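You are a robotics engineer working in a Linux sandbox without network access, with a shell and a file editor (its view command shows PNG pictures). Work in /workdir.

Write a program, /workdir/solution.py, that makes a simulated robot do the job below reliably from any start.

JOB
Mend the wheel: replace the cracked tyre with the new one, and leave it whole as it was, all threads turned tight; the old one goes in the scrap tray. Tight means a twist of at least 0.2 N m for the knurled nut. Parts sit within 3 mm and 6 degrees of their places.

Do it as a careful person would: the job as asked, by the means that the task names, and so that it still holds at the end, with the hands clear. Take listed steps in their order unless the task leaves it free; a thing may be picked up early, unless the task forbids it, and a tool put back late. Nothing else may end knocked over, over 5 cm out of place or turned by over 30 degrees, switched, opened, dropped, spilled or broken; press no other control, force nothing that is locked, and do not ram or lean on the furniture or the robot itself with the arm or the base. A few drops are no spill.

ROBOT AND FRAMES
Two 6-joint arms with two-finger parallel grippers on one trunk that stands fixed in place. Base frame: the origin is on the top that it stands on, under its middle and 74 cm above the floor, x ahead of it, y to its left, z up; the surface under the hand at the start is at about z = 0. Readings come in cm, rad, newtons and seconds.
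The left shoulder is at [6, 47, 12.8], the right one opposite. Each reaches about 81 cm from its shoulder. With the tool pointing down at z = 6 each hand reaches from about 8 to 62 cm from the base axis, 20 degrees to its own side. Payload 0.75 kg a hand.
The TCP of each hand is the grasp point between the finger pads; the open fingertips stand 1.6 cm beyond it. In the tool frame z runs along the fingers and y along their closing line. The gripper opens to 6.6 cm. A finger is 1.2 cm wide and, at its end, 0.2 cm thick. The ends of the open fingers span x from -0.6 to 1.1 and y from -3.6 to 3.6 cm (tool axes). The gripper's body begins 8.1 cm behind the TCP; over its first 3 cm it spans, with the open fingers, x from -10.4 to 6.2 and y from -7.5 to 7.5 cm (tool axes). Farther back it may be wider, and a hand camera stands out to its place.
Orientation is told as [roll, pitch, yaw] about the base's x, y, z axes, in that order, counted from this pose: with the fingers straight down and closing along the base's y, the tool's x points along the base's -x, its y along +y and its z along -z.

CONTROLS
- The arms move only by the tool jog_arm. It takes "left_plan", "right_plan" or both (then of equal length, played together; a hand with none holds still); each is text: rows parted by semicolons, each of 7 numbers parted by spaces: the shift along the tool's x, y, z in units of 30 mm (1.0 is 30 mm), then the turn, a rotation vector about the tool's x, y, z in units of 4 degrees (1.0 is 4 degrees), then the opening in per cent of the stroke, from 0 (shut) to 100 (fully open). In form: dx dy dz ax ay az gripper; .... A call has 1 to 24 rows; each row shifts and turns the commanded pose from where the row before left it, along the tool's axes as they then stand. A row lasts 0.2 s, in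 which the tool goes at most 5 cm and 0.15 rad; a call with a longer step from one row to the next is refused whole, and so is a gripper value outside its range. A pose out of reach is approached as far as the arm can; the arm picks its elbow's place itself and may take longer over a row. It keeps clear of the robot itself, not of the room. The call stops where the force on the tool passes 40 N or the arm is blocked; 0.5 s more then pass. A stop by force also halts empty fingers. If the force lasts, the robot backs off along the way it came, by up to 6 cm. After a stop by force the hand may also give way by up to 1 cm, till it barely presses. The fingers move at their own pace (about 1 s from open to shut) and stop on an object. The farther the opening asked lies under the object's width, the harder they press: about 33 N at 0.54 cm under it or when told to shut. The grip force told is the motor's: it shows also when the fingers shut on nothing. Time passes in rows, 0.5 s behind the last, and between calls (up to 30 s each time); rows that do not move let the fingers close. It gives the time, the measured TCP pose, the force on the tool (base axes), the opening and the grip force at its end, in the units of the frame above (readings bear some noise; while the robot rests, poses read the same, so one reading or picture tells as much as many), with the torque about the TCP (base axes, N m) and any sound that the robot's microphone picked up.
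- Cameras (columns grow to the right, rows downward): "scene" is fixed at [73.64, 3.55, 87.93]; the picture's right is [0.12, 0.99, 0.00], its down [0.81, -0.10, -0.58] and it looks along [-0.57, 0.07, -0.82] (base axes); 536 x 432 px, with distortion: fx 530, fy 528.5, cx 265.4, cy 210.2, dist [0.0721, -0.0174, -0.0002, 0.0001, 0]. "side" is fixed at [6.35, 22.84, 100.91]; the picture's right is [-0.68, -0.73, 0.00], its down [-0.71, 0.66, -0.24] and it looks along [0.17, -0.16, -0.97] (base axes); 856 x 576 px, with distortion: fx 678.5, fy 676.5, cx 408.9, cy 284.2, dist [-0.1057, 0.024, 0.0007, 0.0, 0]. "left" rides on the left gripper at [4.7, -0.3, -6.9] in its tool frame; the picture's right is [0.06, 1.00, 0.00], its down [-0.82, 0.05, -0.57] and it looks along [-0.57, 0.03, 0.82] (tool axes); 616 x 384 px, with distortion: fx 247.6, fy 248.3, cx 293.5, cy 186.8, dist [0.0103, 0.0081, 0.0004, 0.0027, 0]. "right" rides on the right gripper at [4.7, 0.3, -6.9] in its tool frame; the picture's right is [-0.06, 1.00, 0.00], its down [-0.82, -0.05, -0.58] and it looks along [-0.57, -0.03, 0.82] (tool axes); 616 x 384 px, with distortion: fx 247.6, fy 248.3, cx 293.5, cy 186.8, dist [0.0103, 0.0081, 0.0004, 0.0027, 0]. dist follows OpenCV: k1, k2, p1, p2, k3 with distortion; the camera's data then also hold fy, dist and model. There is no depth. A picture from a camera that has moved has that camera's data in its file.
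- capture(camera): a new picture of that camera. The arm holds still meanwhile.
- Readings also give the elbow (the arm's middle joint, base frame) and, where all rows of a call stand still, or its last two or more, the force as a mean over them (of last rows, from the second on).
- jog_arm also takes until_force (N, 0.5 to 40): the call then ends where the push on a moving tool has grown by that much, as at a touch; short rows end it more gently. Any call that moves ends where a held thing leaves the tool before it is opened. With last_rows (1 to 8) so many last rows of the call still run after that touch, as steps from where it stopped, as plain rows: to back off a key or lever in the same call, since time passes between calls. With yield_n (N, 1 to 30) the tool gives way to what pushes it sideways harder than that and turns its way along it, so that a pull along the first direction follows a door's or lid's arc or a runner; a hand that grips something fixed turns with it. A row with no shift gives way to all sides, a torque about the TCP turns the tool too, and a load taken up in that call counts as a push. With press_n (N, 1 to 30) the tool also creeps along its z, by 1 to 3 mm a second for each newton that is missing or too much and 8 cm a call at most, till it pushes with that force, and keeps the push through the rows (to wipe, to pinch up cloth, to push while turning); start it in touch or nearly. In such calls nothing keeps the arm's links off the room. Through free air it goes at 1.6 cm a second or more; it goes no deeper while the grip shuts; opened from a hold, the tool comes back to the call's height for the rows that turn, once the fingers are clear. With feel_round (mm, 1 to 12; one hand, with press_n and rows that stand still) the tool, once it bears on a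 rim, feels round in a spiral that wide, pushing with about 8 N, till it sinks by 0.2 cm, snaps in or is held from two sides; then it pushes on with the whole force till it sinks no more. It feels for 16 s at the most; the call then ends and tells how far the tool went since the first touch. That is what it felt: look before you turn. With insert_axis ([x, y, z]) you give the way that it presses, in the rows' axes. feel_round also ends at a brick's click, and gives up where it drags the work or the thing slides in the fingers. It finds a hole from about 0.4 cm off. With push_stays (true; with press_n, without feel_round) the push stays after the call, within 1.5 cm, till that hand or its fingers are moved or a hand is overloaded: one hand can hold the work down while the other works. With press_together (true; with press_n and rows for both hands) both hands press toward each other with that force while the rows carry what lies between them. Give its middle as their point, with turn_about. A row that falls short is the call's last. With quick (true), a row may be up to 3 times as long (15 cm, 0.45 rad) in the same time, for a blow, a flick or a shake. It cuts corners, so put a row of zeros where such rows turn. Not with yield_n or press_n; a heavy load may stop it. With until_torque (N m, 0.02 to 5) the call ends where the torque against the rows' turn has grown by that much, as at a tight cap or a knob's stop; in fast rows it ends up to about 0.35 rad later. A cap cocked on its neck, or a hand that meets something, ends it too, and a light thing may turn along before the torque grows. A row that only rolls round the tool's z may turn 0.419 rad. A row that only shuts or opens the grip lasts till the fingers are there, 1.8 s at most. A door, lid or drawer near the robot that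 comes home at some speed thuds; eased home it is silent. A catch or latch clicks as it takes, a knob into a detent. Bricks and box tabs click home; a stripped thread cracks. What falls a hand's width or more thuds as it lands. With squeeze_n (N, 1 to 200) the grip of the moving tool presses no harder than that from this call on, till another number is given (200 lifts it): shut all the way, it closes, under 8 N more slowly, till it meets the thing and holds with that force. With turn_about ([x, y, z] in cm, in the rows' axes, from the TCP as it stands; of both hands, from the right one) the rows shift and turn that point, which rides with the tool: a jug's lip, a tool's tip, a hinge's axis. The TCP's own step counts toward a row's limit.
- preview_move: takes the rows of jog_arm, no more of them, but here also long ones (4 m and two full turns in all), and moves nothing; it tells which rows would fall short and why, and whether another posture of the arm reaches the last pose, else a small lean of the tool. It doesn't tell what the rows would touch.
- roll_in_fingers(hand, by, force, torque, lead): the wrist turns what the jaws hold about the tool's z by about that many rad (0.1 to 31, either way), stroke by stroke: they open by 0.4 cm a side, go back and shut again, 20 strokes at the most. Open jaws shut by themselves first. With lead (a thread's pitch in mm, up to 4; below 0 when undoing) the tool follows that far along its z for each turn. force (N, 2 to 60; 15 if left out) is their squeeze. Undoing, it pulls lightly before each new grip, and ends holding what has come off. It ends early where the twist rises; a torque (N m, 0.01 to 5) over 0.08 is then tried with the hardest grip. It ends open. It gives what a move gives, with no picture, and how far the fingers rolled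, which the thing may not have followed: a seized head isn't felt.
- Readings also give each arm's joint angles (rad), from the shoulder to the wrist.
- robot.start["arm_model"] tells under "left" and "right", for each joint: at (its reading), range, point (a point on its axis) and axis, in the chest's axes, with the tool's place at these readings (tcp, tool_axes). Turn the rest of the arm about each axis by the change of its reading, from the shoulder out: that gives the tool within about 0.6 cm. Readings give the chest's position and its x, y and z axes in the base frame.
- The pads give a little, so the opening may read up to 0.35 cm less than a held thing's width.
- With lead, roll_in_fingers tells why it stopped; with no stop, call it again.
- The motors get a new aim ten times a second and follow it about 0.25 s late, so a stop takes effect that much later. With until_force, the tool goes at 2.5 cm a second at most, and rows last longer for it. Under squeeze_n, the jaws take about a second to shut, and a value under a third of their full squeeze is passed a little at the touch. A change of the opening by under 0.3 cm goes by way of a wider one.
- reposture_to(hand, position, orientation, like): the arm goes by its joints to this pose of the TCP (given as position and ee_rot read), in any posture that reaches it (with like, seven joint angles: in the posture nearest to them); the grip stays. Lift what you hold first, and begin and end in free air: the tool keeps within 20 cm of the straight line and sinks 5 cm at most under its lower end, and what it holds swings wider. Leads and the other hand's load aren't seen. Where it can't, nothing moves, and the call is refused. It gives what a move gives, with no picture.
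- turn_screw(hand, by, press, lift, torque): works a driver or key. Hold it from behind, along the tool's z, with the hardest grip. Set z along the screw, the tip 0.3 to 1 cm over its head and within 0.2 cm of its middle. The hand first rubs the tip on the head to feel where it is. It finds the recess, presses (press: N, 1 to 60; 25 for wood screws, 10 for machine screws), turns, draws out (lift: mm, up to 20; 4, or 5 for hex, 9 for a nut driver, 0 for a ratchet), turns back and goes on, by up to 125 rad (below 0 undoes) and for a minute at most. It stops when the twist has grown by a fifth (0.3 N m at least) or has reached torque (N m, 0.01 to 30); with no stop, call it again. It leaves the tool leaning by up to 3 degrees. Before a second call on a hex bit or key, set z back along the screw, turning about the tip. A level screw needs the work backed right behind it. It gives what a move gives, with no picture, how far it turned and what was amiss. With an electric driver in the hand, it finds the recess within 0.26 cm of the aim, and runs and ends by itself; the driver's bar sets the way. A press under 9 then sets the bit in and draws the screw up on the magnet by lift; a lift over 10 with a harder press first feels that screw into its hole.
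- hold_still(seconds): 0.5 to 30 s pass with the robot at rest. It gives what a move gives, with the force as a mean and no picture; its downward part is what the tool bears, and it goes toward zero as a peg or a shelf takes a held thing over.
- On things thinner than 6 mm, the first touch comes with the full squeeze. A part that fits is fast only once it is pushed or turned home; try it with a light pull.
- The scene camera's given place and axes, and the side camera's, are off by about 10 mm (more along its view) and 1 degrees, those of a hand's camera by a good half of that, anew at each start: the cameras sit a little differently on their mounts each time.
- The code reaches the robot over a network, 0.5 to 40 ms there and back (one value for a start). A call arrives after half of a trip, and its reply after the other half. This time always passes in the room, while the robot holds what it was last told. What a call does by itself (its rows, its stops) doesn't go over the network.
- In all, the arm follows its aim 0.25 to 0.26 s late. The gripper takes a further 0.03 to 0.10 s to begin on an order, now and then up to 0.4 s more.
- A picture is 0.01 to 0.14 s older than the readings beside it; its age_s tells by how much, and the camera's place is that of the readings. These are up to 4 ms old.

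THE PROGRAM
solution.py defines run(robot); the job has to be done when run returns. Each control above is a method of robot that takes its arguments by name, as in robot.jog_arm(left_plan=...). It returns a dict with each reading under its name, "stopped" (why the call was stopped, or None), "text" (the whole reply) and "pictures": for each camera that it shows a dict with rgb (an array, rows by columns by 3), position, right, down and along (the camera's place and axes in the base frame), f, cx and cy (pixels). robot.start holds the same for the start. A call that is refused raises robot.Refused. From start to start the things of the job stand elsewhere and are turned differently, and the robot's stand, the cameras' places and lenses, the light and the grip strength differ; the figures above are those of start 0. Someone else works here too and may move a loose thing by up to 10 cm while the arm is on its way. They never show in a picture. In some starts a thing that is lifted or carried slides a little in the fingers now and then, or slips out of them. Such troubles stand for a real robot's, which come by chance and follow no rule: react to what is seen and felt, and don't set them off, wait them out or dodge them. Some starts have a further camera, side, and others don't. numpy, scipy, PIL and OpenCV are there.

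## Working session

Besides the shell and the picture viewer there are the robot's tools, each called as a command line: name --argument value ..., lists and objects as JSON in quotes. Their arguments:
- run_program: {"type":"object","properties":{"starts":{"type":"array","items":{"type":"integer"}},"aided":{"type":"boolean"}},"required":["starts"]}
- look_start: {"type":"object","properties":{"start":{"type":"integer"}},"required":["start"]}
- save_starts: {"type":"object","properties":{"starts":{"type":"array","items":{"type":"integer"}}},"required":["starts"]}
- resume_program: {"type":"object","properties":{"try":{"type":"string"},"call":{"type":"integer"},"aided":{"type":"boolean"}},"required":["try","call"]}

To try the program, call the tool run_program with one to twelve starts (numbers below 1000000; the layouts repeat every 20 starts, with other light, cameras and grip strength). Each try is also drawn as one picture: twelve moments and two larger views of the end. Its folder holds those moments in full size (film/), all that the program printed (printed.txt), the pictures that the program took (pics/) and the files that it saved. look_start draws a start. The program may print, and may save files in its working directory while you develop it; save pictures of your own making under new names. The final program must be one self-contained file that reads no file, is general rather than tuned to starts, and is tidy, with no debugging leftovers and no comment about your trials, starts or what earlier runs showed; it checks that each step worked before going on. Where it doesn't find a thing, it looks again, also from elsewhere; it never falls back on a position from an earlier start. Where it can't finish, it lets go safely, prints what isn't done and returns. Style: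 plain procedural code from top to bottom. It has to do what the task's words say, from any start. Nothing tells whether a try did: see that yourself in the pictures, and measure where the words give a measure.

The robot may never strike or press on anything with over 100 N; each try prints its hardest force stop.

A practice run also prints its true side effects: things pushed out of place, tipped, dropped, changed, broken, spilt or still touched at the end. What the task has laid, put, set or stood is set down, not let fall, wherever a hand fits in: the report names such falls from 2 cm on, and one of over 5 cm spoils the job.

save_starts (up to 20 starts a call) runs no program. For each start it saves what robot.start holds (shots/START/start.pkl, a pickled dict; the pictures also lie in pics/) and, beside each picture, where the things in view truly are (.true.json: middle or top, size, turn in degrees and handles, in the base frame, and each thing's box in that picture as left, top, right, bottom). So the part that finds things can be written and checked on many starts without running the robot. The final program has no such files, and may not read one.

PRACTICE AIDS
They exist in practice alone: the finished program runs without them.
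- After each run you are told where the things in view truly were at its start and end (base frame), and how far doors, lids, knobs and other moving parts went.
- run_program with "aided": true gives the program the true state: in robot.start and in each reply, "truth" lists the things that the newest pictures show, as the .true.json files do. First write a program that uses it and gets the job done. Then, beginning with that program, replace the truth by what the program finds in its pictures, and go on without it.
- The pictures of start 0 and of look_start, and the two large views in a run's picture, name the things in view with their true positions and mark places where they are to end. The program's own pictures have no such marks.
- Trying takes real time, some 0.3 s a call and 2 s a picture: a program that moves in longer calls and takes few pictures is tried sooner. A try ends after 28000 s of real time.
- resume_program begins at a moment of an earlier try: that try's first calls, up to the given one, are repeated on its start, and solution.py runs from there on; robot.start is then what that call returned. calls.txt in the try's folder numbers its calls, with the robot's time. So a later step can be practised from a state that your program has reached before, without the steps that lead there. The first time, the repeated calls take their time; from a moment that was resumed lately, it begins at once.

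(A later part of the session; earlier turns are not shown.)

```bash
cd /workdir; sed -n 600,1180p solution.py
```

```text
        return edges
    return outline


# ---------------------------------------------------------------- finding things

def colours(pic):
    """Which pixels have the colour of the plate, the tray, the new tyre or the table, and which none."""
    if "colours" not in pic:
        r, g, b = cv2.split(np.log(cv2.GaussianBlur(pic["rgb"].astype("f4"), (0, 0), 0.8) + 8))
        u, v = r - g, b - g
        masks = {"red": (u > 0.3) & (v > -0.55 * u), "orange": (u > 0.25) & (v <= -0.55 * u),
                 "blue": (v - u > 0.35) & (v > 0.1), "table": (u < -0.04) & (v < -0.02) & (u + v < -0.2)}
        masks["grey"] = ~np.any(list(masks.values()), 0)
        masks["rubber"] = masks["grey"] & (g < np.median(np.append(g[masks["table"]], g.mean())))
        masks["table"] &= g > np.log(45)
        masks["dull"] = masks["grey"] | (g <= np.log(45))
        pic["colours"] = {name: mask.astype("f4") for name, mask in masks.items()}
    return pic["colours"]


def colour_at(pic, colour, points):
    """Whether the picture has the colour at these points, and whether it shows them at all."""
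    local = apply(inv(pic["pose"]), points)
    uv = project(pic, local)
    shown = in_picture(pic, uv) & (local[..., 2] > 0.5 * norm(local, axis=-1))
    if "hidden" in pic:
        shown &= sample(pic["hidden"], uv) == 0
    return sample(colours(pic)[colour], uv) * shown, shown.astype("f4")


def grid(centre, half, cell):
    steps = np.arange(-round(half / cell), round(half / cell) + 1) * cell
    return np.stack(np.meshgrid(steps, steps, [0.0], indexing="ij"), -1)[:, :, 0] + centre


def peaks(score, points, least, apart, count):
    """Up to so many of the highest scores, with their places on the table, best first and well apart."""
    found = []
    while len(found) < count and score.max() > least:
        best = np.unravel_index(np.argmax(score), score.shape)
        found.append((float(score[best]), points[best] * [1, 1, 0]))
        score = np.where(norm(points - points[best], axis=-1) < apart, least, score)
    return found


def find_discs(pic, colour, z, has, has_not, centre, within, cell=0.25):
    """Scores and middles, best first, of level patterns of rings that have a colour and rings that have not."""
    size = max(outer for _, outer in has + has_not)
    points = grid([centre[0], centre[1], z], within + size, cell)
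    there, shown = colour_at(pic, colour, points)
    radius = norm(grid(np.zeros(3), size, cell), axis=-1)
    score = 0
    for sign, rings in ((1, has), (-1, has_not)):
        kernel = sum((radius >= inner) & (radius <= outer) for inner, outer in rings).astype("f4")
        hits, seen = (cv2.filter2D(image.astype("f4"), -1, kernel / kernel.sum()) for image in (there, shown))
        score = score + sign * hits / (seen + 0.1)
    score[norm(points[..., :2] - np.asarray(centre)[:2], axis=-1) > within] = -1
    return peaks(score, points, 0.25, has[-1][1], 6)


def find_plates(pic, z, centre, within):
    return find_discs(pic, "red", z + PLATE_THICKNESS, [(5.2, 6.5), (0, 2.5)], [(6.9, 8.5)], centre, within)


def find_new_tyres(pic, z, centre, within):
    return find_discs(pic, "blue", z + 2.8, [(6.5, 7.5)], [(2.5, 6.1), (9.0, 10.0)], centre, within)


def find_old_tyres(pic, z, centre, within):
    return find_discs(pic, "rubber", z + 2.8, [(6.6, 7.5)], [(5.8, 6.3), (9.0, 10.0)], centre, within)


def find_trays(pic, centre, within):
    return find_discs(pic, "orange", 2.0, [(7.0, 9.5)], [(11.0, 14.0)], centre, within)


def find_nuts(pic, z, centre, within):
    return find_discs(pic, "grey", z + KNURL_MIDDLE, [(0, 1.2)], [(1.9, 2.7)], centre, within, 0.12)


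def turned_to_studs(pic, pose, z):
    """The pose, turned so that the places of the studs, at this height, are where the plate's red is broken."""
    angles = np.radians(np.arange(0, 120, 2.0))
    patches = np.vstack([circle(stud + z * UP, 0.3, 6)[0] for stud in STUDS])
    red, shown = colour_at(pic, "red", np.array([apply(pose @ spin(angle), patches) for angle in angles]))
    breaks = (shown - red).sum(1) / (shown.sum(1) + 1)
    weights = np.where(breaks > 0.7 * breaks.max(), breaks, 0)
    return pose @ spin(np.angle(np.sum(weights * np.exp(3j * angles))) / 3)


def columns(tops, radius):
    return np.c_[np.reshape(tops, (-1, 3)), np.full(np.size(tops) // 3, radius)]


# What is needed to find and handle each kind of part. `skin` are points on it that have its colour, `body` is
# its bulk as the tops and radii of columns, and `corners` are the radii and heights of the edges it can rest on.
# `grip` is the place of the TCP, and `pinch` that of the fingertips when they come aslant: ahead, aside and up.
NUT = SimpleNamespace(
    radius=NUT_RADIUS, outline=nut_outline, find=find_nuts, colour="dull",
    skin=circle(KNURL_MIDDLE * UP, 0.8, 8)[0], body=columns(NUT_HEIGHT * UP, NUT_RADIUS),
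    corners=[(COLLAR_RADIUS, 0), (NUT_RADIUS, COLLAR_HEIGHT), (NUT_RADIUS, NUT_HEIGHT)],
    grip=np.array([0, 0, 2.6]), pinch=KNURL_MIDDLE * UP, width=2.62, opening=4.4)
PLATE = SimpleNamespace(
    radius=PLATE_RADIUS, outline=plate_outline, find=find_plates, colour="red",
    skin=circle(0.5 * UP, 5.7, 24)[0], body=np.array([[0, 0, PLATE_THICKNESS, PLATE_RADIUS], [0, 0, 2.1, 1.0]]),
    corners=[(PLATE_RADIUS, 0)], grip=np.array([0, 0, 2.3]), pinch=1.35 * UP, width=1.92, opening=4.0)
NEW_TYRE = SimpleNamespace(
    radius=TYRE_RADIUS, outline=new_tyre_outline, find=find_new_tyres, colour="blue",
    skin=circle(2.8 * UP, 7, 24)[0], body=columns(circle(TYRE_HEIGHT * UP, 6.75, 36)[0], 0.9),
    corners=[(TYRE_RADIUS, 0.3), (RING_RADIUS, 0)], grip=np.array([0.37, 6.6, 2.0]), pinch=np.array([0, 6.6, 1.4]),
    width=1.88, opening=3.8)
OLD_TYRE = SimpleNamespace(**{**vars(NEW_TYRE), "outline": old_tyre_outline, "find": find_old_tyres, "colour": "grey",
                              "skin": np.vstack([circle(z * UP, 7, 24)[0] for z in (0.4, 2.8)])})


def foot_height(kind, tilt):
    """How far the middle of a tilted part's foot is above its lowest point."""
    return max(radius * abs(np.sin(tilt)) - z * np.cos(tilt) for radius, z in kind.corners)


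# ---------------------------------------------------------------- getting from place to place

WRIST, WRIST_ROOM, LONGEST_REACH, SHORTEST_REACH = 20.0, 6.0, 60.3, 20.0
TRAVEL_HEIGHT, MAST_RADIUS, MAST_CLEARANCE = 16.0, 4.5, 15.0


def foot_of(arm):
    return (arm.shoulder + arm.errors[6:9]) * [1, 1, 0]


def mast_of(job):
    return np.mean([arm.errors[6:9] * [1, 1, 0] for arm in job.arms.values()], 0)


def outward(arm, p):
    return bearing(np.asarray(p) - foot_of(arm))


def roll_of(arm, T):
    return wrapped(yaw_of(T) - outward(arm, T[:3, 3]))


def wrist_place(arm, T):
    return apply(T, -WRIST * UP) - foot_of(arm) - arm.shoulder[2] * UP


def reach_to_spare(arm, T):
    """By how much the wrist stays within reach, and so far out that the elbow swings neither back nor aside."""
    wrist = wrist_place(arm, T)
    slope = np.arcsin(wrist[2] / norm(wrist)) + np.arccos(min(norm(wrist) / LONGEST_REACH, 1))
    aside = LONGEST_REACH / 2 * min(np.cos(slope), 0) * np.sin(bearing(wrist)) * arm.side
    return min(LONGEST_REACH - norm(wrist), norm(wrist[:2]) - SHORTEST_REACH, 3 * (2 - aside))


def within_reach(arm, T):
    """The pose, leaned outward if the wrist would otherwise be too far from the shoulder."""
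    axis = np.cross(heading(outward(arm, T[:3, 3])), UP)
    for lean in np.arange(0, 0.6, 0.01):
        leaned = frame(turn(lean * axis) @ T[:3, :3], T[:3, 3])
        if norm(wrist_place(arm, leaned)) < LONGEST_REACH:
            return leaned
    return T


def bend_to_spare(arm, T):
    """Above zero while the wrist is bent down from the forearm, and not as far as its stop."""
    wrist = wrist_place(arm, T)
    pitch = np.arccos(min(norm(wrist) / LONGEST_REACH, 1)) - np.arcsin(wrist[2] / norm(wrist))
    along, _, across = (turn(bearing(wrist) * UP) @ turn([0, pitch, 0])).T @ T[:3, 2]
    return min(along + 0.5, -across - 0.2)


def rise(job, arm, z, **options):
    goal = at_height(true_pose(arm), z)
    for _ in range(3):
        if true_pose(arm)[2, 3] > z - 0.5 or move(job, arm, goal, **options)["stopped"]:
            break
    return true_pose(arm)[2, 3] > z - 1.0


def way_across(job, arm, A, B):
    """Poses from A to B that go round the arm's own foot and the mast, and keep the wrist from winding up."""
    a, b = A[:3, 3], B[:3, 3]
    corners = [(0.0, a), (1.0, b)]
    for centre, radius in ((foot_of(arm), SHORTEST_REACH + 7), (mast_of(job), MAST_CLEARANCE)):
        share = (centre - a)[:2] @ (b - a)[:2] / (norm((b - a)[:2]) ** 2 + 1e-6)
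        nearest = a + share * (b - a)
        away = (nearest - centre) * [1, 1, 0]
        if 0.1 < share < 0.9 and norm(away) < radius - 1:
            corners.append((share, nearest + away * (radius / norm(away) - 1)))
    corners.sort(key=lambda corner: corner[0])
    shares, points = [corner[0] for corner in corners], np.array([corner[1] for corner in corners])
    rolls = roll_of(arm, A), roll_of(arm, B)
    steps = np.linspace(0, 1, 2 + int(abs(rolls[1] - rolls[0]) / 1.5))
    way = []
    for share in np.union1d(shares, steps)[1:-1]:
        p = np.array([np.interp(share, shares, points[:, k]) for k in range(3)])
        way.append(hand_pose(p, outward(arm, p) + np.interp(share, [0, 1], rolls)))
    return way + [B]


def travel(job, arm, T, height=TRAVEL_HEIGHT):
    """Up, across and down to T. False if something stopped the hand."""
    if not rise(job, arm, height):
        return False
    way = way_across(job, arm, true_pose(arm), at_height(T, max(height, T[2, 3])))
    return not any(move(job, arm, pose, 3.5)["stopped"] for pose in way + [T] * int(T[2, 3] < height - 0.1))


def rest(job, arm, inward=0.35):
    yaw = -inward * arm.side
    return travel(job, arm, hand_pose(foot_of(arm) + 28 * heading(yaw) + 24 * UP, yaw))


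def use(job, arm):
    """Sends the other arm out of the way."""
    if job.working not in (None, arm):
        rest(job, job.working)
    job.working = arm
    return arm


# ---------------------------------------------------------------- room on the table

MAP_CENTRE, MAP_HALF = np.array([20.0, 0.0, 0.0]), 70
CELLS = grid(MAP_CENTRE, MAP_HALF, 1.0)
# Points on the gripper's body and camera, and on one open finger counted from its pad, in the tool's axes.
BODY = np.array([[x, y, z] for x, half, z in ((-10.4, 3, -8.1), (-6.5, 3, -8.1), (-3, 7.5, -8.1), (3, 7.5, -8.1),
                                              (5.7, 1.2, -6.3)) for y in np.linspace(-half, half, 5)])
FINGER = np.array([[x, 0.2 + 0.44 * h, 1.6 - h] for h in (0, 1.5, 3, 5, 7) for x in (-0.2 - 0.3 * h, 0.9 + 0.2 * h)])
# The bulk of what stands fixed, like that of the parts.
STAND = np.vstack([[0, 0, 1, 9], [0, 0, TYRE_SEAT, 7], columns([[8, 0, 5], [10, 0, 5]], 1.3),
                   columns([stud * share + PLATE_SEAT * UP for stud in STUDS for share in (0.3, 0.6, 1, 1.3)], 0.8),
                   columns(STUDS + STUD_TOP * UP, STUD_RADIUS)])
TRAY_RIM = columns(np.vstack([e.points for e in tray_outline(np.zeros(3), None)])[::3], 0.7)
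MAST, ARM_FOOT = np.array([[0, 0, 10, MAST_RADIUS], [0, 0, 100, 2.5]]), np.array([[0, 0, 20, 8]])


def map_table(job, pics):
    """For each cell, how far it is to anything but bare table, and to anything that may be tall."""
    table = np.any([colour_at(pic, "table", CELLS)[0] > 0.5 for pic in pics], 0)
    table = cv2.medianBlur(table.astype("u1"), 3)
    low = table.copy()
    for pose, radius in ((job.wheel, 17), (job.tray, 17), (job.new_tyre.pose, 12)):
        low |= norm(CELLS - place_of(pose), axis=-1) < radius
    span = max(abs(foot_of(arm)[1]) for arm in job.arms.values()) + 4
    low |= (CELLS[..., 0] > -5) & (CELLS[..., 0] < job.wheel[0, 3]) & (np.abs(CELLS[..., 1]) < span)
    low &= norm(CELLS - mast_of(job), axis=-1) > MAST_RADIUS
    job.free, job.headroom = (cv2.distanceTransform(mask, cv2.DIST_L2, 5) - 0.5 for mask in (table, low))


def on_map(distances, points):
    cells = np.atleast_2d(points)[..., 1::-1] - MAP_CENTRE[1::-1] + MAP_HALF
    return sample(distances, cells).reshape(np.shape(points)[:-1])


def on_table(part):
    return part.held is None and bool(part.pose[2, 3] < 2)


def room_for_hand(job, part, T):
    """The least room between the open hand, at this pose or on its way there, and what stands round the part."""
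    things = [(job.wheel, STAND), (job.tray, TRAY_RIM), (flat(mast_of(job)), MAST)]
    things += [(flat(foot_of(arm)), ARM_FOOT) for arm in job.arms.values()]
    things += [(other.pose, other.kind.body) for other in job.parts if other is not part]
    tops = np.vstack([apply(pose, body[:, :3]) + body[:, 3:] * np.sin(tilt_of(pose)) * UP for pose, body in things])
    radii = np.concatenate([body[:, 3] for _, body in things])
    finger = FINGER + [0, part.kind.opening / 2, 0]
    fingers = apply(T, np.vstack([finger, finger * [1, -1, 1]]))
    body = apply(T, np.vstack([BODY - back * UP for back in (0, 2.3, 4.6)]))
    gaps = [np.maximum(norm(points[:, None, :2] - tops[:, :2], axis=-1) - radii, points[:, 2:] - tops[:, 2]).min()
            for points in (fingers, body)]
    floor = min(0, part.pose[2, 3] - foot_height(part.kind, tilt_of(part.pose)))
    return min(gaps[0], gaps[1] - 1.0, body[:, 2].min() - 1.5) if fingers[:, 2].min() > floor + 0.1 else -np.inf


def grip_pose(part, centre, yaw, side=1):
    return hand_pose(centre + turn(yaw * UP) @ (part.kind.grip * [1, side, 1]), yaw)


def ease(job, arm, part, T):
    """How easily the hand works at this pose. Below zero it is short of room, by a hundred for each centimetre."""
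    poses = T, at_height(T, TRAVEL_HEIGHT)
    reach, bend = (min(spare(arm, pose) for pose in poses) for spare in (reach_to_spare, bend_to_spare))
    roll = abs(roll_of(arm, T)) + 0.7 * (np.pi - tilt_of(T))
    tips, wrist = on_map(job.headroom, apply(T, [[0, 0, 0], -WRIST * UP]))
    if min(reach + 2, bend, 2.8 - roll, wrist - min(tips - 1, WRIST_ROOM)) < 0:
        return -np.inf
    room = room_for_hand(job, part, T)
    if room < -0.2:
        return 100 * room
    return 7 + min(reach, 5) + 3 * min(room, 2) + 2 * min(on_map(job.headroom, apply(T, BODY)).min(), 3) - roll


def free_spots(job, arm, part):
    """Scores and places, best first, for laying a part down: on bare table, and with room and reach all round."""
    wheel, radius = place_of(job.wheel), part.kind.radius
    out, off = norm(CELLS - foot_of(arm), axis=-1), norm(CELLS - wheel, axis=-1)
    gap = np.minimum(job.free, np.abs(apply(inv(job.tray), CELLS)).max(-1) - TRAY_HALF)
    for other in job.parts:
        for p in other.spots + [place_of(other.pose)] * on_table(other):
            gap = np.minimum(gap, norm(CELLS - p, axis=-1) - other.kind.radius)
    way = np.min([on_map(job.headroom, CELLS + (wheel - CELLS) * share) for share in np.linspace(0, 0.7, 12)], 0)
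    spare = np.min([out - SHORTEST_REACH, 56 - out, job.headroom - 7, off - 10, 3 * (way - max(radius, 4))], 0)
    score = np.minimum(spare, 11) + 0.8 * np.minimum(gap - radius, 6) - 0.07 * off
    return peaks(np.where((gap - radius > 2) & (spare > 1), score, -np.inf), CELLS, -np.inf, 7, 12)


def choose_spot(job, part):
    """Gives the part the arm that is to take it off the wheel, and a place where that arm can lay it down."""
    options = []
    for arm in job.arms.values():
        spare = reach_to_spare(arm, hand_pose(place_of(part.home) + TRAVEL_HEIGHT * UP, 0))
        options += [(score + min(spare, 5), arm, p) for score, p in free_spots(job, arm, part) if spare > -2]
    if not options:
        raise Stuck(f"there is no place for the {part.name}")
    _, part.arm, spot = max(options, key=lambda option: option[0])
    part.spots.append(spot)


# ---------------------------------------------------------------- looking with the hands

def sight_wheel(job, arm, first=False):
    """Corrects the arm's model by where the plate and its nuts appear. Gives the picture, or None."""
    pic = picture(job, arm)
    for nut in job.nuts:
        if nut.held is not None:
            body = np.vstack([circle(z * UP, r, 16)[0] for z, r in ((0, COLLAR_RADIUS), (1.6, 1.35), (2.7, 1.35))])
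            hide(pic, apply(inv(arm.mount) @ nut.held, body))
    outline = wheel_outline([k for k, nut in enumerate(job.nuts) if nut.fitted])
    if first:
        guesses = [flat(p, bearing(job.wheel[:3, 0]) + angle) @ shift(z=z)
                   for _, p in find_plates(pic, PLATE_SEAT, place_of(job.wheel), 10)[:1]
                   for angle in (0, 0.08, -0.08) for z in (0, 0.7, -0.7)]
        fit = best_fit(pic, outline, guesses or [job.wheel], [1.5, 1.5, 1.5, 0.08, 0.08, 0.08], (12, 8, 5, 3, 2, 2))
    else:
        fit = best_fit(pic, outline, [job.wheel], [0.4, 0.4, 0.4, 0.02, 0.02, 0.02], (10, 6, 3, 2, 2))
    T = job.wheel @ inv(fit.pose) @ true_pose(arm)
    if fit.share < 0.55 or fit.hits < 40:
        return None
    learn(arm, T, [0.05, 0.05, 0.05, 0.003, 0.003, 0.003])
    pic["pose"] = true_pose(arm) @ arm.mount
    return pic


def see_stud(job, nut, yaw):
    """Where the stud stands that the held nut is to go on. The nut is held aside so as not to hide it."""
    arm, place = nut.arm, place_of(nut.home)
    guesses = [shift(x, y) @ nut.home for x in (0, 0.15, -0.15) for y in (0, 0.15, -0.15)]
    for aside in (0.7, 1.3):
        move(job, arm, held_at(nut, place + aside * heading(yaw) + (STUD_TOP + 2.6) * UP, yaw) @ inv(nut.held))
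        pic = sight_wheel(job, arm)
        if pic is not None:
            fit = best_fit(pic, stud_outline, guesses, [0.2, 0.2, 0.001, 0.001, 0.001, 0.001], (4, 3, 2, 2))
            if fit.share > 0.55 and fit.hits > 15 and norm(place_of(fit.pose) - place) < 0.35:
                return place_of(fit.pose)
    return place


def middle_of(part, pose):
    return apply(pose, part.kind.skin).mean(0)


def fit_part(pic, part, guesses, spread, reaches=(10, 6, 3, 2, 2)):
    """The best fit of the part's outline; it counts for nothing if little of it shows, or in the wrong colour."""
    fit = best_fit(pic, part.kind.outline, guesses, spread, reaches)
    if part.kind is PLATE:
        guesses = [fit.pose, turned_to_studs(pic, fit.pose, PLATE_THICKNESS)]
        fit = best_fit(pic, plate_outline, guesses, spread, reaches[-4:])
    if part.kind is NUT and np.sin(tilt_of(fit.pose)) > 0.8:
        knurl = flat(apply(fit.pose, KNURL_MIDDLE * UP), bearing(fit.pose[:3, 2]))
        guesses = [knurl @ frame(turn([0, tilt, 0]), [along, 0, 0]) @ shift(z=-KNURL_MIDDLE)
                   for tilt in NUT_LYING for along in (0, 0.4, -0.4)]
        fit = best_fit(pic, nut_outline, [fit.pose] + guesses, spread, reaches[-4:])
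    coloured, shown = colour_at(pic, part.kind.colour, apply(fit.pose, part.kind.skin))
    if fit.hits < 28 or coloured.sum() < 0.6 * shown.sum():
        fit.share = 0
    fit.worth *= coloured.sum() / (shown.sum() + 1) * (fit.share > 0)
    return fit


def see_near(job, part, least=0.55):
    """Takes the part's pose from a new picture if that much of its outline shows about where it is thought to be."""
    tilting = 0.025 if part.kind is NUT or tilt_of(part.pose) < 0.06 else 0.07
    fit = fit_part(picture(job, part.arm), part, [part.pose], [0.3, 0.3, 0.3, tilting, tilting, 0.1])
    if fit.share > least:
        part.pose = fit.pose
    return fit.share > least


def fit_nut(pic, nut, p):
    """Fits a nut that shows over the point p of a level surface: on its foot, its head or its side."""
    eye, guesses = pic["pose"][:3, 3], []
    ray = p + KNURL_MIDDLE * UP - eye
    sides = [(tilt, yaw) for tilt in NUT_LYING for yaw in np.arange(10) * np.pi / 5]
    for tilt, yaw in [(0, 0), (np.pi, 0)] + sides:
        pose = flat(p + foot_height(NUT, tilt) * UP, yaw) @ frame(turn([0, tilt, 0]))
        middle = apply(pose, 1.9 * UP)
        guesses.append(shift(*eye + ray * (middle - eye)[2] / ray[2] - middle) @ pose)
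    return fit_part(pic, nut, guesses, [0.4, 0.4, 0.2, 0.025, 0.025, 0.3], (8, 5, 3, 2, 2))


def fit_disc(pic, part, p):
    """Fits the plate or a tyre that shows about at p: flat on the table, or else at any height and tilt."""
    level = flat(p, bearing(part.pose[:3, 0]))
    fit = fit_part(pic, part, [level], [0.3, 0.3, 0.3, 0.025, 0.025, 0.1])
    if p[2] == 0 and fit.share > 0.75:
        return fit
    tilts = np.vstack([np.zeros(3), circle(np.zeros(3), 0.4, 6)[0], circle(np.zeros(3), 0.95, 8)[0]])
    return best_of(fit_part(pic, part, [frame(turn(tilt) @ level[:3, :3], p)], [2, 2, 2, 0.3, 0.3, 0.3],
                            (25, 15, 10, 6, 3, 2, 2)) for tilt in tilts)


def candidates(job, pic, part, centre, within):
    """Fits of the part: where it was last known to be, on the studs, and wherever the picture has its like."""
    for pose in [part.pose] + [at_height(nut.home, THREAD_TOP) for nut in job.nuts if part.kind is NUT]:
        if norm(place_of(pose) - centre) < within:
            yield fit_part(pic, part, [pose], [0.5, 0.5, 0.5, 0.03, 0.03, 0.1])
    for level in (0, NUT_SEAT) if part.kind is NUT else (0, 3, 6, 9):
        for _, p in part.kind.find(pic, level, centre, within)[:6 if part.kind is NUT else 2]:
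            if part.kind is not NUT and on_map(job.headroom, p) > 0:
                yield fit_disc(pic, part, p + level * UP)
            elif on_map(job.headroom, p) > 0 and (level == 0 or norm(p - place_of(job.wheel)) < 7):
                yield fit_nut(pic, part, p + level * UP)


def loose_fits(job, pic, part, centre, within):
    """Fair fits of the part, however it lies on the table or on the wheel, within this distance of a place."""
    twins = [middle_of(other, other.pose) for other in job.parts if other is not part and other.kind is part.kind]
    fits = []
    for fit in candidates(job, pic, part, centre, within):
        fair = fit.share > 0.62 and fit.hits > (50 if part.kind is NUT else 80)
        if fair and all(norm(middle_of(part, fit.pose) - twin) > 2 for twin in twins):
            fits.append(fit)
            if fit.share > 0.82:
                break
    return fits


def see_held(job, part):
    """Measures how the part lies in the fingers. False if it is not there."""
    arm = part.arm
    if abs(arm.gap - part.kind.width) > 0.5:
        return False
    pic = picture(job, arm)
    pic["pose"] = arm.mount
    slides = [shift(z=0.6) @ frame(turn([0, angle, 0])) @ shift(z=z - 0.6)
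              for z in (0, 0.4, 0.8, -0.4) for angle in (0, 0.15, -0.15, 0.35, -0.35)]
    for guesses in ([part.held], [slide @ part.held for slide in slides]):
        fit = best_fit(pic, part.kind.outline, guesses, [0.4, 0.4, 0.4, 0.12, 0.12, 0.1], (10, 6, 3, 2, 2))
        if fit.share > 0.6:
            break
    if fit.share > 0.45 and fit.hits > 20:
        part.held = fit.pose
    return True


def see_tray(job, arm):
    """Takes the tray's pose from a picture if that shows enough of its edges."""
    pic = picture(job, arm)
    grey = cv2.erode(colours(pic)["grey"].astype("u1"), np.ones((5, 5)))
    pic["hidden"] |= cv2.dilate(grey, np.ones((11, 11)))
    places = [place_of(job.tray)] + [p for _, p in find_trays(pic, place_of(job.tray), 14)[:1]]
    guesses = [flat(p, bearing(job.tray[:3, 0]) + angle) for p in places for angle in (0, 0.3, -0.3)]
    fit = best_fit(pic, tray_outline, guesses, [2, 2, 0.2, 0.01, 0.01, 0.3], (30, 20, 10, 5, 3, 2))
    if fit.share < 0.5 or np.linalg.eigvalsh(fit.info[:2, :2])[0] < 100:
        return False
    job.tray = flat(place_of(fit.pose), bearing(fit.pose[:3, 0]))
    return True


def viewpoints(job, arm, place):
    """Poses of the hand from which its camera looks at a place on the table and all round it."""
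    poses = []
    for back, roll in ((3, 0), (3, 1.3), (3, -1.3), (12, 0), (-6, 0), (10, 1.3), (10, -1.3), (3, 2.5), (3, -2.5)):
        yaw = outward(arm, place) + roll
        T = hand_pose(place - back * heading(yaw) + 20 * UP, yaw)
        swept = np.vstack([apply(T @ spin(share * roll_of(arm, T)), BODY) for share in (0, 0.3, 0.6, 1)])
        if reach_to_spare(arm, T) > -3 and norm(place_of(T) - foot_of(arm)) > SHORTEST_REACH \
                and abs(roll_of(arm, T)) < 2.8 and norm(place_of(T) - mast_of(job)) > MAST_CLEARANCE \
                and on_map(job.headroom, swept).min() > 0:
            poses.append(T)
    return poses


def sweep(job, first, place):
    """Takes the hands to one viewpoint after another: round this place, then all over the table."""
    stops = [(first, place, 9), (next(arm for arm in job.arms.values() if arm is not first), place, 3)]
    others = [(arm, foot_of(arm) + out * heading(angle * arm.side), 2) for arm in job.arms.values()
              for out in (28, 48) for angle in (0.2, -0.3, -0.8, -1.3, -1.7)]
    others.sort(key=lambda stop: norm(stop[1] - place) + 30 * (stop[0] is not first))
    for arm, place, count in stops + others:
        for T in viewpoints(job, arm, place)[:count]:
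            rise(job, use(job, arm), TRAVEL_HEIGHT)
            arm.opening = 6.6
            travel(job, arm, T)
            yield arm, place


def search(job, part):
    """Finds a part that is not where it was thought to be. A doubtful sighting has to be borne out by another."""
    doubtful, sure = [], []
    for arm, place in sweep(job, part.arm, place_of(part.pose)):
        fits = loose_fits(job, picture(job, arm), part, place, 30)
        sure = [fit for fit in fits if fit.share > 0.8
                or any(norm(middle_of(part, fit.pose) - middle_of(part, other.pose)) < 2 for other in doubtful)]
        doubtful += fits
        if sure:
            break
    if not doubtful:
        raise Stuck(f"the {part.name} is nowhere to be seen")
    part.pose = best_of(sure or doubtful).pose
    part.fitted = seated(part, part.pose, part.home, 1.1)


def seated(part, pose, goal, high=0.55, aside=0.8):
    miss = pose[:3, 3] - goal[:3, 3]
    return bool(norm(miss[:2]) < aside and abs(miss[2]) < high and tilt_of(pose) * part.kind.radius < 0.55)


def check_place(job, part, goal, high=0.55, aside=0.8):
    """Takes the open hand up and makes sure that the part lies where it was put."""
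    rise(job, part.arm, 15)
    if not see_near(job, part):
        search(job, part)
    if not seated(part, part.pose, goal, high, aside):
        raise Astray


def find_tray(job):
    if not any(see_tray(job, arm) for arm, _ in sweep(job, job.old_tyre.arm, place_of(job.tray))):
        raise Stuck("the tray is not to be seen")


# ---------------------------------------------------------------- taking and setting down

TURNS, LEANS = np.radians(np.arange(0, 360, 15)), np.radians([0, 20, 35, -20, -35, -45])


def close_on(job, part):
    """Shuts the fingers on the part. False, with the fingers open again, if it is not between them."""
    arm = part.arm
    held = inv(true_pose(arm)) @ part.pose
    set_fingers(job, arm, 0, squeeze_n=200)
    part.held = held
    if not see_held(job, part):
        let_go(job, part)
    return part.held is not None


def let_go(job, part, opening=None):
    part.pose, part.held = held_pose(part), None
    open_fingers(job, part.arm, opening or part.kind.opening)


def held_pose(part):
    return true_pose(part.arm) @ part.held


def height_of(part):
    return held_pose(part)[2, 3]


def keep_hold(job, part):
    if not see_held(job, part):
        raise Astray


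def begin_anew(job, part):
    park(job, part)
    raise Astray


def keep_straight(job, part):
    if tilt_of(part.held) < np.pi - 0.25:
        begin_anew(job, part)


def pinch_pose(p, yaw, lean, floor):
    """A leaning hand that pinches the point p with its fingertips, and keeps them above the floor."""
```

```bash
cd /workdir; sed -n 1180,1750p solution.py
```

```text
    """A leaning hand that pinches the point p with its fingertips, and keeps them above the floor."""
    T = hand_pose(p, yaw, lean) @ shift(-0.3, 0, -0.9)
    return shift(z=max(0, floor - apply(T, FINGER)[:, 2].min())) @ T


def upright_grips(part):
    """Poses of the hand that take the part from its upper side, each with how much speaks against it."""
    kind, options = part.kind, []
    lying = frame(aligning(UP, part.pose[:3, 2]), part.pose[:3, 3])
    for angle in TURNS if tilt_of(part.pose) < (1 if kind is NUT else 1.5) else []:
        yaw = bearing(part.pose[:3, 0]) + part.grip_yaw + angle
        for side in (1, -1) if kind.grip[1] else (1,):
            against = 2 * abs(wrapped(angle)) * (kind is PLATE) + 4 * (side != part.grip_side)
            options.append((lying @ grip_pose(part, np.zeros(3), yaw, side), against))
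            pinch = turn(yaw * UP) @ (kind.pinch * [1, side, 1])
            options += [(lying @ pinch_pose(pinch, yaw, lean, kind.grip[2] - 1.6), 10 + 15 * abs(lean))
                        for lean in LEANS[1:] if kind is not NUT]
    return options


def nut_grips(nut):
    """More such poses for a nut, however it lies: by its knurl, or by its two ends where only that leaves room."""
    axis, tilt, options = nut.pose[:3, 2], tilt_of(nut.pose), []
    floor, on_side = nut.pose[2, 3] - foot_height(NUT, tilt) + 0.3, np.sin(tilt) > 0.5
    for angle in TURNS[::6] if on_side else TURNS:
        by_ends = on_side and abs(np.sin(angle)) > 0.5
        pinch = apply(nut.pose, NUT_HEIGHT / 2 * UP if by_ends else NUT.pinch)
        for T in (pinch_pose(pinch, bearing(axis) + angle, lean, floor) for lean in LEANS):
            askew = np.arccos(np.clip(-T[:3, 2] @ axis, -1, 1))
            options.append((T, 3 + 25 * askew + 8 * (askew > 1.05) + 20 * by_ends))
    return options


def choose_grip(job, part, failed):
    """The best pose in which to take the part. If need be, it gives the part to the other arm."""
    grips = upright_grips(part) + (nut_grips(part) if part.kind is NUT else [])
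    options = [(ease(job, arm, part, T), against + 30 * (arm is not part.arm), arm, T)
               for T, against in grips for arm in job.arms.values()]
    options = [(easy - against - 6 * sum(alike(T, other, 2, 0.3) for other in failed), arm, T)
               for easy, against, arm, T in options if easy > -120]
    if not options:
        raise Stuck(f"the {part.name} lies where no hand can take it")
    _, part.arm, T = max(options, key=lambda option: option[0])
    return T


def try_to_take(job, part, failed):
    """One go at taking a loose part, looking at it again at each stage."""
    planned, expected = choose_grip(job, part, failed), part.pose
    arm = use(job, part.arm)
    rise(job, arm, TRAVEL_HEIGHT)
    arm.opening = part.kind.opening
    travel(job, arm, hand_pose(place_of(planned) + max(TRAVEL_HEIGHT, planned[2, 3] + 8) * UP, yaw_of(planned)))
    fits = loose_fits(job, picture(job, arm), part, place_of(part.pose), 12)
    if not fits:
        failed.append(planned)
        return search(job, part)
    part.pose = best_of(fits).pose
    hand = choose_grip(job, part, failed)
    if part.arm is not arm or norm(place_of(part.pose) - place_of(expected)) > 3:
        return False
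    grip = inv(part.pose) @ hand
    failed.append(hand)
    travel(job, arm, hand @ shift(z=-4))
    if not see_near(job, part, 0.4 if part.kind is NUT else 0.55) or not alike(part.pose @ grip, hand, 2, 0.4):
        return False
    settle(job, arm, part.pose @ grip @ shift(z=-3.5), 0.3, 3)
    move(job, arm, part.pose @ grip, 0.5, until_force=10)
    seen = see_near(job, part)
    if not (seen or part.kind is NUT) or not alike(part.pose @ grip, true_pose(arm), 0.9, 0.2):
        return False
    settle(job, arm, part.pose @ grip, 0.1, 4)
    return close_on(job, part)


def held_at(part, p, yaw, tilt=0.0):
    """The pose of the held part at p, upright or tilted, when the hand is turned to this yaw."""
    if abs(part.held[1, 2]) > 0.7:
        R = hand_pose(p, yaw)[:3, :3] @ part.held[:3, :3]
        return frame(R, p + foot_height(part.kind, tilt_of(R)) * UP)
    swing = np.arctan2(part.held[0, 2], -part.held[2, 2])
    tilt = -np.copysign(tilt, swing)
    R = hand_pose(p, yaw, swing + tilt)[:3, :3] @ part.held[:3, :3]
    axis = np.cos(tilt) * UP + np.sin(tilt) * heading(yaw)
    return frame(aligning(R[:, 2], axis) @ R, p + foot_height(part.kind, tilt) * UP)


def ease_of_righting(job, nut, pose):
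    """How easily the nut, lying so, is taken by a hand that leans far enough to stand it up afterwards."""
    knurl, yaw = apply(pose, NUT.pinch), bearing(pose[:3, 2])
    grips = pinch_pose(knurl, yaw, 0.6, 0.3), pinch_pose(knurl, yaw + np.pi, -0.6, 0.3)
    return max(0, *(ease(job, nut.arm, nut, T) for T in grips))


def easiest(job, part, places):
    """The best pose for setting the held part down: upright if the hand can lean that far, and at the first place."""
    for tilt in np.radians([0, 14, 72, 90, 105, 180] if part.kind is NUT else [0, 14]):
        poses = [(held_at(part, p, yaw, tilt), p is places[0]) for p in places for yaw in TURNS]
        options = [(ease(job, part.arm, part, pose @ inv(part.held)), first, pose) for pose, first in poses]
        options = [(easy + 10 * first + (2 * ease_of_righting(job, part, pose) if 1 < tilt < 2 else 0), pose)
                   for easy, first, pose in options if easy >= 0]
        if options:
            return max(options, key=lambda option: option[0])[1]
    return None


def carry(job, part, goal):
    """Brings the held part to this pose, the higher the lower a slant makes it hang."""
    hang = part.kind.radius * max(abs(np.sin(tilt_of(pose))) for pose in (part.held, held_pose(part)))
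    for _ in range(3):
        arrived = travel(job, part.arm, goal @ inv(part.held), TRAVEL_HEIGHT + hang)
        keep_hold(job, part)
        if arrived:
            return
    raise Stuck(f"something is in the way of the {part.name}")


def bear_down(job, part, goal, press):
    """Lowers the held part by short steps till it presses that hard. Tells how far over the goal it rests."""
    arm = part.arm
    for z in np.arange(height_of(part) - 0.3, goal[2, 3] - 0.9, -0.3):
        move(job, arm, at_height(goal, z) @ inv(part.held), touching=True)
        if arm.force[2] > press:
            break
    over = height_of(part) - goal[2, 3]
    move(job, arm, shift(z=-0.1) @ true_pose(arm), touching=True)
    return over


def line_up(job, part, goal, edge):
    """Lowers the held part to just over an edge, in line with the goal. Gives the aim that this takes.

    The joints' friction leads the hand aside on its way down, so it goes down anew, aiming off by as much.
    """
    arm, aim = part.arm, goal
    for _ in range(4):
        settle(job, arm, at_height(aim, edge + 1.0) @ inv(part.held), 0.1, 3)
        for z in edge + np.array([0.7, 0.4, 0.1]):
            if height_of(part) > edge + 0.3:
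                move(job, arm, at_height(aim, z) @ inv(part.held), touching=True)
        miss = place_of(held_pose(part)) - place_of(goal)
        if norm(miss) < 0.1:
            break
        aim = shift(*-0.4 * miss) @ aim
    return aim


def slip_on(job, part, find_goal, edge, press):
    """Lowers the held part past an edge into its place and lets go. If it keeps landing on the edge, it is set down."""
    arm = part.arm
    for attempt in range(9):
        goal = shift(*0.06 * np.sqrt(max(attempt - 1, 0)) * heading(2.4 * attempt)) @ find_goal()
        aim = line_up(job, part, goal, edge)
        above = true_pose(arm)[2, 3] + 1.2
        over = bear_down(job, part, aim, press)
        keep_hold(job, part)
        if over < 0.35 and seated(part, held_pose(part), goal):
            return let_go(job, part)
        rise(job, arm, above)
        keep_straight(job, part)
    begin_anew(job, part)


def park(job, part):
    """Sets the held part down on its spot on the table, or on another one if that does not serve."""
    arm, own = part.arm, part.spots[-1:]
    for _ in range(4):
        goal = easiest(job, part, own + [p for _, p in free_spots(job, arm, part)])
        if goal is None:
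            break
        own, spot = [], place_of(goal)
        part.spots.append(spot)
        carry(job, part, shift(z=4) @ goal)
        goal = held_at(part, spot, yaw_of(true_pose(arm)), tilt_of(goal))
        move(job, arm, shift(z=1) @ goal @ inv(part.held))
        if bear_down(job, part, goal, 6) < 0.7:
            let_go(job, part)
            move(job, arm, true_pose(arm) @ shift(z=-4.5))
            if tilt_of(goal) < 0.3:
                part.pose = flat(place_of(part.pose), bearing(part.pose[:3, 0]))
            if not see_near(job, part):
                search(job, part)
            return
    raise Stuck(f"there is no place for the {part.name}")


# ---------------------------------------------------------------- finding the way about

def make_part(name, kind, home):
    return SimpleNamespace(name=name, kind=kind, home=home, pose=home, fitted=True, held=None, arm=None,
                           spots=[], grip_yaw=0.0, grip_side=1)


def scene_picture(job):
    pic = job.robot.capture(camera="scene")["pictures"]["scene"]
    return dict(pic, pose=camera_pose(pic))


def look_for(job, pics, name, find):
    """The place, and the picture, of the best thing that find(picture) gives. The hands look too if need be."""
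    lookouts = [(arm, inward) for inward in (1.0, 0.5, 1.5, 0.0) for arm in job.arms.values()]
    while True:
        found = [(score, p, pic) for pic in pics for score, p in find(pic)[:1] if score > 0.45]
        if found:
            return max(found, key=lambda item: item[0])[1:]
        if not lookouts:
            raise Stuck(f"the {name} is nowhere to be seen")
        arm, inward = lookouts.pop(0)
        rest(job, use(job, arm), inward)
        pic = picture(job, arm)
        pics += [{"pose": camera_pose(pic), **pic}, scene_picture(job)]


def measure_mount(job, arm):
    """Measures the camera's place on the hand. Gives a picture with the fingers open."""
    for inward in (0.35, 0.9, 0.0):
        rest(job, arm, inward)
        pics = []
        for opening in (2.6, 4.5, 6.6):
            set_fingers(job, arm, opening)
            pics.append(picture(job, arm))
        mount, share = fit_mount(pics, inv(arm.read) @ camera_pose(pics[-1]))
        if share > 0.7:
            arm.mount = mount
            hide_fingers(pics[-1], mount)
            return pics[-1]
    raise Stuck(f"the {arm.name} camera does not show its fingers")


def get_to_know(job, arm):
    """Measures where the hand and its camera truly are, by the wheel. Gives the pictures taken."""
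    pic, taken_at = measure_mount(job, use(job, arm)), arm.q
    wheel, views = place_of(job.wheel), []
    for back, z, roll in ((7, 18, 0), (4, 16, 0), (7, 19, 0.5), (6, 18, -0.5), (9, 21, 0)):
        yaw = outward(arm, wheel) + roll
        travel(job, arm, hand_pose(wheel - back * heading(yaw) + z * UP, yaw))
        views += filter(None, [sight_wheel(job, arm, first=not views)])
        if len(views) == 2:
            return views + [dict(pic, pose=true_pose(arm, taken_at) @ arm.mount)]
    raise Stuck(f"the {arm.name} hand does not see the wheel")


def survey(job):
    for arm in job.arms.values():
        rest(job, arm)
    first = job.robot.start["pictures"]["scene"]
    pics = [dict(first, pose=camera_pose(first)), scene_picture(job)]
    wheel, pic = look_for(job, pics, "wheel", lambda pic: find_plates(pic, PLATE_SEAT, [25, 0], 25))
    guess = turned_to_studs(pic, flat(wheel), NUT_SEAT + 2)
    pose = best_fit(pic, wheel_outline([0, 1, 2]), [guess], [0.5, 0.5, 0.01, 0.001, 0.001, 0.1], (4, 3, 2, 2)).pose
    job.wheel = flat(place_of(pose), bearing(pose[:3, 0]))
    job.nuts = [make_part("nut", NUT, job.wheel @ shift(*stud + NUT_SEAT * UP)) for stud in STUDS]
    job.plate = make_part("plate", PLATE, job.wheel @ shift(z=PLATE_SEAT))
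    job.old_tyre = make_part("cracked tyre", OLD_TYRE, job.wheel @ shift(z=TYRE_SEAT))
    job.new_tyre = make_part("new tyre", NEW_TYRE, job.old_tyre.home)
    job.parts = job.nuts + [job.plate, job.old_tyre, job.new_tyre]
    views = [pic for arm in job.arms.values() for pic in get_to_know(job, arm)]
    tyre = look_for(job, pics, "new tyre", lambda pic: find_new_tyres(pic, 0, wheel, 45))[0]
    tray = look_for(job, pics, "tray", lambda pic: find_trays(pic, wheel, 45))[0]
    job.new_tyre.pose, job.new_tyre.fitted, job.new_tyre.spots = flat(tyre), False, [tyre]
    job.tray = flat(tray, bearing(job.wheel[:3, 0]))
    job.new_tyre.arm, job.old_tyre.arm = (min(job.arms.values(), key=lambda arm: norm(p - foot_of(arm)))
                                          for p in (tyre, tray))
    map_table(job, pics + views)
    for part in [job.plate] + job.nuts:
        choose_spot(job, part)


# ---------------------------------------------------------------- the nuts

STROKE, TIGHT, TIGHT_ENOUGH = 2.75, 0.38, 0.28


def twist_felt(job, arm):
    return job.reply[arm.name + "_ft_torque"][2]


def regrip(job, nut, roll):
    """Takes the open fingers round the nut on its stud, to this roll of the wrist."""
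    arm = nut.arm
    arm.opening = NUT.opening
    wind(job, arm, roll)
    settle(job, arm, grip_pose(nut, place_of(nut.home) + nut.pose[2, 3] * UP, yaw_of(true_pose(arm))), 0.15, 5)


def turn_nut(job, nut, roll, **options):
    """Shuts the fingers on the nut and turns it, to this roll of the wrist. Tells how many turns it went up."""
    arm = nut.arm
    arm.opening = 0
    turns = wind(job, arm, roll, **options) / (2 * np.pi)
    if abs(arm.gap - NUT.width) > 0.4:
        raise Astray
    nut.pose = at_height(nut.pose, np.clip(nut.pose[2, 3] + turns * PITCH, NUT_SEAT, THREAD_TOP))
    return turns


def unscrew(job, nut, turns):
    for stroke in range(int(turns * 1.5) + 2):
        regrip(job, nut, -STROKE)
        turns -= turn_nut(job, nut, np.clip(2 * np.pi * turns - STROKE, 0, STROKE), squeeze_n=12 if stroke else 200)
        if turns < 0.03:
            return
    raise Stuck("a nut does not turn")


def take_nut_off(job, nut):
    arm = nut.arm
    travel(job, arm, grip_pose(nut, nut.home[:3, 3] + 3 * UP, outward(arm, nut.home[:3, 3])))
    sight_wheel(job, arm)
    engaged = THREAD_TOP - np.clip(nut.pose[2, 3], NUT_SEAT, THREAD_TOP)
    for turns in (engaged / PITCH + 0.7, 2, 2, 3):
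        unscrew(job, nut, turns)
        if close_on(job, nut):
            move(job, arm, shift(z=1.8) @ true_pose(arm), 0.4, until_force=12)
            keep_hold(job, nut)
            if height_of(nut) > STUD_TOP:
                return
            let_go(job, nut)
            nut.pose = at_height(nut.home, THREAD_TOP)
    raise Stuck("a nut does not come off")


def run_down(job, nut):
    """Turns the nut clockwise until it meets the plate. Tells the twist of free running, or None if it never does."""
    arm, turns, running = nut.arm, 0, []
    for stroke in range(12):
        regrip(job, nut, STROKE)
        if stroke < 2:
            set_fingers(job, arm, 0, squeeze_n=15)
            move(job, arm, shift(z=-0.25) @ true_pose(arm), touching=True)
        turns -= turn_nut(job, nut, -STROKE, squeeze_n=15 if stroke < 2 else 200, until_torque=0.15)
        if job.reply["stopped"] and turns > 5:
            return np.median(running)
        running.append(twist_felt(job, arm))
    return None


def tighten(job, nut, running):
    """Turns the nut on in small steps, to well over the twist asked for. Tells the most that it bore."""
    arm, felt = nut.arm, []
    regrip(job, nut, 1.5)
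    set_fingers(job, arm, 0, squeeze_n=200)
    while len(felt) < 40 and sum(twist > 0.2 for twist in felt) < 12 and max(felt, default=0) < TIGHT:
        turn_nut(job, nut, wrist_roll(arm) - (0.06 if felt and felt[-1] > 0.1 else 0.1))
        first = twist_felt(job, arm)
        if first - running > 0.25:
            call(job, "hold_still", seconds=0.5)
        felt.append((first + twist_felt(job, arm)) / 2 - running)
    return max(felt)


def screw_nut_on(job, nut):
    arm, place = nut.arm, place_of(nut.home)
    yaw = outward(arm, place)
    keep_straight(job, nut)
    carry(job, nut, held_at(nut, place + (STUD_TOP + 2.8) * UP, yaw))
    slip_on(job, nut, lambda: held_at(nut, see_stud(job, nut, yaw) + THREAD_TOP * UP, yaw), STUD_TOP, 6.5)
    nut.pose = at_height(nut.home, THREAD_TOP)
    running = run_down(job, nut)
    if running is None or not any(tighten(job, nut, running) > TIGHT_ENOUGH for _ in range(3)):
        raise Astray
    open_fingers(job, arm, NUT.opening)
    check_place(job, nut, nut.home)


# ---------------------------------------------------------------- the plate

def lift_plate_off(job, plate):
    arm, centre, turned = plate.arm, plate.home[:3, 3], bearing(job.wheel[:3, 0])
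    plate.grip_yaw = min(np.radians([60, 180, 300]), key=lambda a: abs(wrapped(a + turned - outward(arm, centre))))
    hand = grip_pose(plate, centre, turned + plate.grip_yaw)
    for _ in range(3):
        travel(job, arm, shift(z=3) @ hand)
        sight_wheel(job, arm)
        move(job, arm, hand, 0.5, until_force=10)
        settle(job, arm, hand, 0.08, 5)
        plate.pose = plate.home
        if close_on(job, plate):
            move(job, arm, shift(z=3) @ true_pose(arm), 0.3, until_force=20)
            keep_hold(job, plate)
            if height_of(plate) > STUD_TOP:
                return
            bear_down(job, plate, plate.home, 10)
            let_go(job, plate)
    raise Stuck("the plate does not come off")


def put_plate_on(job, plate):
    keep_straight(job, plate)
    goal = next(pose for pose in (plate.home @ spin(angle) for angle in np.radians([0, 120, 240]))
                if abs(roll_of(plate.arm, pose @ inv(plate.held))) < 2.6)
    carry(job, plate, at_height(goal, STUD_TOP + 1.5))
    slip_on(job, plate, lambda: goal, STUD_TOP, 8)
    check_place(job, plate, goal)


# ---------------------------------------------------------------- the tyres

def hub_grips(job, tyre):
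    """Yaws and sides, best first, at which the tyre's arm holds it on the hub with a finger between two spokes."""
    def comfort(grip):
        T = grip_pose(tyre, tyre.home[:3, 3], *grip)
        mast = norm((apply(T, BODY) - mast_of(job))[:, :2], axis=1).min() - MAST_RADIUS
        return min(reach_to_spare(tyre.arm, at_height(T, TRAVEL_HEIGHT)), 4) + min(mast, 4) - abs(roll_of(tyre.arm, T))
    gaps = bearing(job.wheel[:3, 0]) + np.radians([60, 180, 300])
    return sorted(((gap - side * np.pi / 2, side) for gap in gaps for side in (1, -1)), key=comfort, reverse=True)


def draw_off(job, tyre):
    """Lifts the held tyre off the hub, giving way to the side whenever it begins to bind."""
    arm = tyre.arm
    goal, sag = true_pose(arm), 0.15 * heading(outward(arm, tyre.home[:3, 3]))
    sideways = np.cross(UP, place_of(tyre.home) - place_of(goal)) / tyre.kind.grip[1]
    for _ in range(12):
        move(job, arm, shift(*sag) @ at_height(goal, true_pose(arm)[2, 3] + 1.0), 0.3, until_force=15)
        sag = np.zeros(3)
        if abs(twist_felt(job, arm)) > 0.1:
            goal = shift(*0.08 * np.sign(twist_felt(job, arm)) * sideways) @ goal
            move(job, arm, at_height(goal, true_pose(arm)[2, 3] - 0.1))
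        elif height_of(tyre) > PLATE_SEAT + 0.2:
            break
    keep_hold(job, tyre)
    return height_of(tyre) > PLATE_SEAT - 0.2


def pull_tyre_off(job, tyre):
    arm = tyre.arm
    for ahead in (0, 0.1, -0.1, 0.2, 0, 0.1):
        hand = grip_pose(tyre, tyre.home[:3, 3], *hub_grips(job, tyre)[0]) @ shift(x=-ahead)
        travel(job, arm, shift(z=4) @ hand)
        settle(job, arm, shift(z=3.5) @ hand, 0.2, 3)
        move(job, arm, hand, 0.5, until_force=10)
        settle(job, arm, hand, 0.08, 6)
        tyre.pose = tyre.home
        if close_on(job, tyre):
            if draw_off(job, tyre):
                return
            move(job, arm, hand, 0.3, until_force=15)
            let_go(job, tyre)
    raise Stuck(f"the {tyre.name} does not come off")


def put_in_tray(job, tyre):
    arm = tyre.arm
    for _ in range(4):
        place = place_of(job.tray)
        goal = easiest(job, tyre, [place + TRAY_FLOOR * UP])
        if goal is None:
            begin_anew(job, tyre)
        carry(job, tyre, shift(z=TRAVEL_HEIGHT - 2) @ goal)
        see_tray(job, arm)
        if norm(place_of(job.tray) - place) < 1:
            break
    floor = flat(place_of(job.tray) + TRAY_FLOOR * UP)
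    goal = held_at(tyre, floor[:3, 3], yaw_of(true_pose(arm)), tilt_of(goal))
    carry(job, tyre, shift(z=TRAY_HEIGHT + 1) @ goal)
    settle(job, arm, shift(z=TRAY_HEIGHT + 0.5) @ goal @ inv(tyre.held), 0.3, 3)
    bear_down(job, tyre, goal, 7)
    let_go(job, tyre, 3.4)
    check_place(job, tyre, floor, 1, 2)


def put_tyre_on(job, tyre):
    keep_straight(job, tyre)
    yaw = next(yaw for yaw, side in hub_grips(job, tyre) if side * tyre.held[1, 3] < 0)
    carry(job, tyre, held_at(tyre, place_of(job.wheel) + (STUD_TOP + 1) * UP, yaw))
    slip_on(job, tyre, lambda: held_at(tyre, tyre.home[:3, 3], yaw), PLATE_SEAT, 12)
    check_place(job, tyre, tyre.home)


# ---------------------------------------------------------------- the job

def take(job, part):
    """Takes the part from its place on the wheel, or from wherever else it lies."""
    failed = []
    for _ in range(12):
        if part.fitted:
            rise(job, use(job, part.arm), TRAVEL_HEIGHT)
            part.arm.opening = part.kind.opening
            take_off = take_nut_off if part.kind is NUT else lift_plate_off if part.kind is PLATE else pull_tyre_off
            take_off(job, part)
            part.fitted = False
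            return
        if try_to_take(job, part, failed):
            return
    raise Stuck(f"the {part.name} could not be picked up")


def bring(job, part, put):
    """Takes the part and puts it in its next place, and begins anew whenever it goes astray."""
    for _ in range(8):
        try:
            take(job, part)
            return put(job, part)
        except Astray:
            if part.held is not None:
                let_go(job, part)
            open_fingers(job, part.arm, part.kind.opening)
            search(job, part)
            if part is job.old_tyre:
                find_tray(job)
    raise Stuck(f"the {part.name} keeps going astray")


def mount_part(job, part, put):
    bring(job, part, put)
    part.pose, part.fitted = part.home, True


def take_nuts_off(job):
    for nut in sorted(job.nuts, key=lambda nut: nut.arm is job.plate.arm):
        bring(job, nut, park)


def take_plate_off(job):
    bring(job, job.plate, park)


def scrap_old_tyre(job):
    find_tray(job)
    bring(job, job.old_tyre, put_in_tray)


def fit_new_tyre(job):
    job.new_tyre.grip_side = hub_grips(job, job.new_tyre)[0][1]
    mount_part(job, job.new_tyre, put_tyre_on)


def fit_plate(job):
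    mount_part(job, job.plate, put_plate_on)


def fit_nuts(job):
    for nut in sorted(job.nuts, key=lambda nut: nut.arm is not job.plate.arm):
        mount_part(job, nut, screw_nut_on)


def stand_down(job):
    """Sets down what is still held, opens the fingers and takes the hand away."""
    for part in job.parts:
        with suppress(Stuck, Astray, job.robot.Refused):
            if part.held is not None:
                park(job, part)
        with suppress(Stuck, Astray, job.robot.Refused):
            if part.held is not None:
                bear_down(job, part, at_height(held_pose(part), 0), 7)
        part.held = None
    if job.working is not None:
        with suppress(Stuck, job.robot.Refused):
            open_fingers(job, job.working, max(job.working.opening, job.working.gap + 1.6))
            rest(job, job.working)


STEPS = [("find the parts", survey), ("take the nuts off", take_nuts_off), ("take the plate off", take_plate_off),
         ("scrap the cracked tyre", scrap_old_tyre), ("fit the new tyre", fit_new_tyre),
         ("fit the plate", fit_plate), ("fit and tighten the nuts", fit_nuts)]


def run(robot):
    arms = {name: make_arm(robot.start, name) for name in ("left", "right")}
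    job = SimpleNamespace(robot=robot, arms=arms, working=None, parts=[])
    for done, (name, step) in enumerate(STEPS):
        try:
            step(job)
        except (Stuck, robot.Refused) as trouble:
            stand_down(job)
            print(f"Stopped: {trouble}. Not done: {', '.join(name for name, _ in STEPS[done:])}.")
            return
    stand_down(job)
    print("The wheel is mended.")
```

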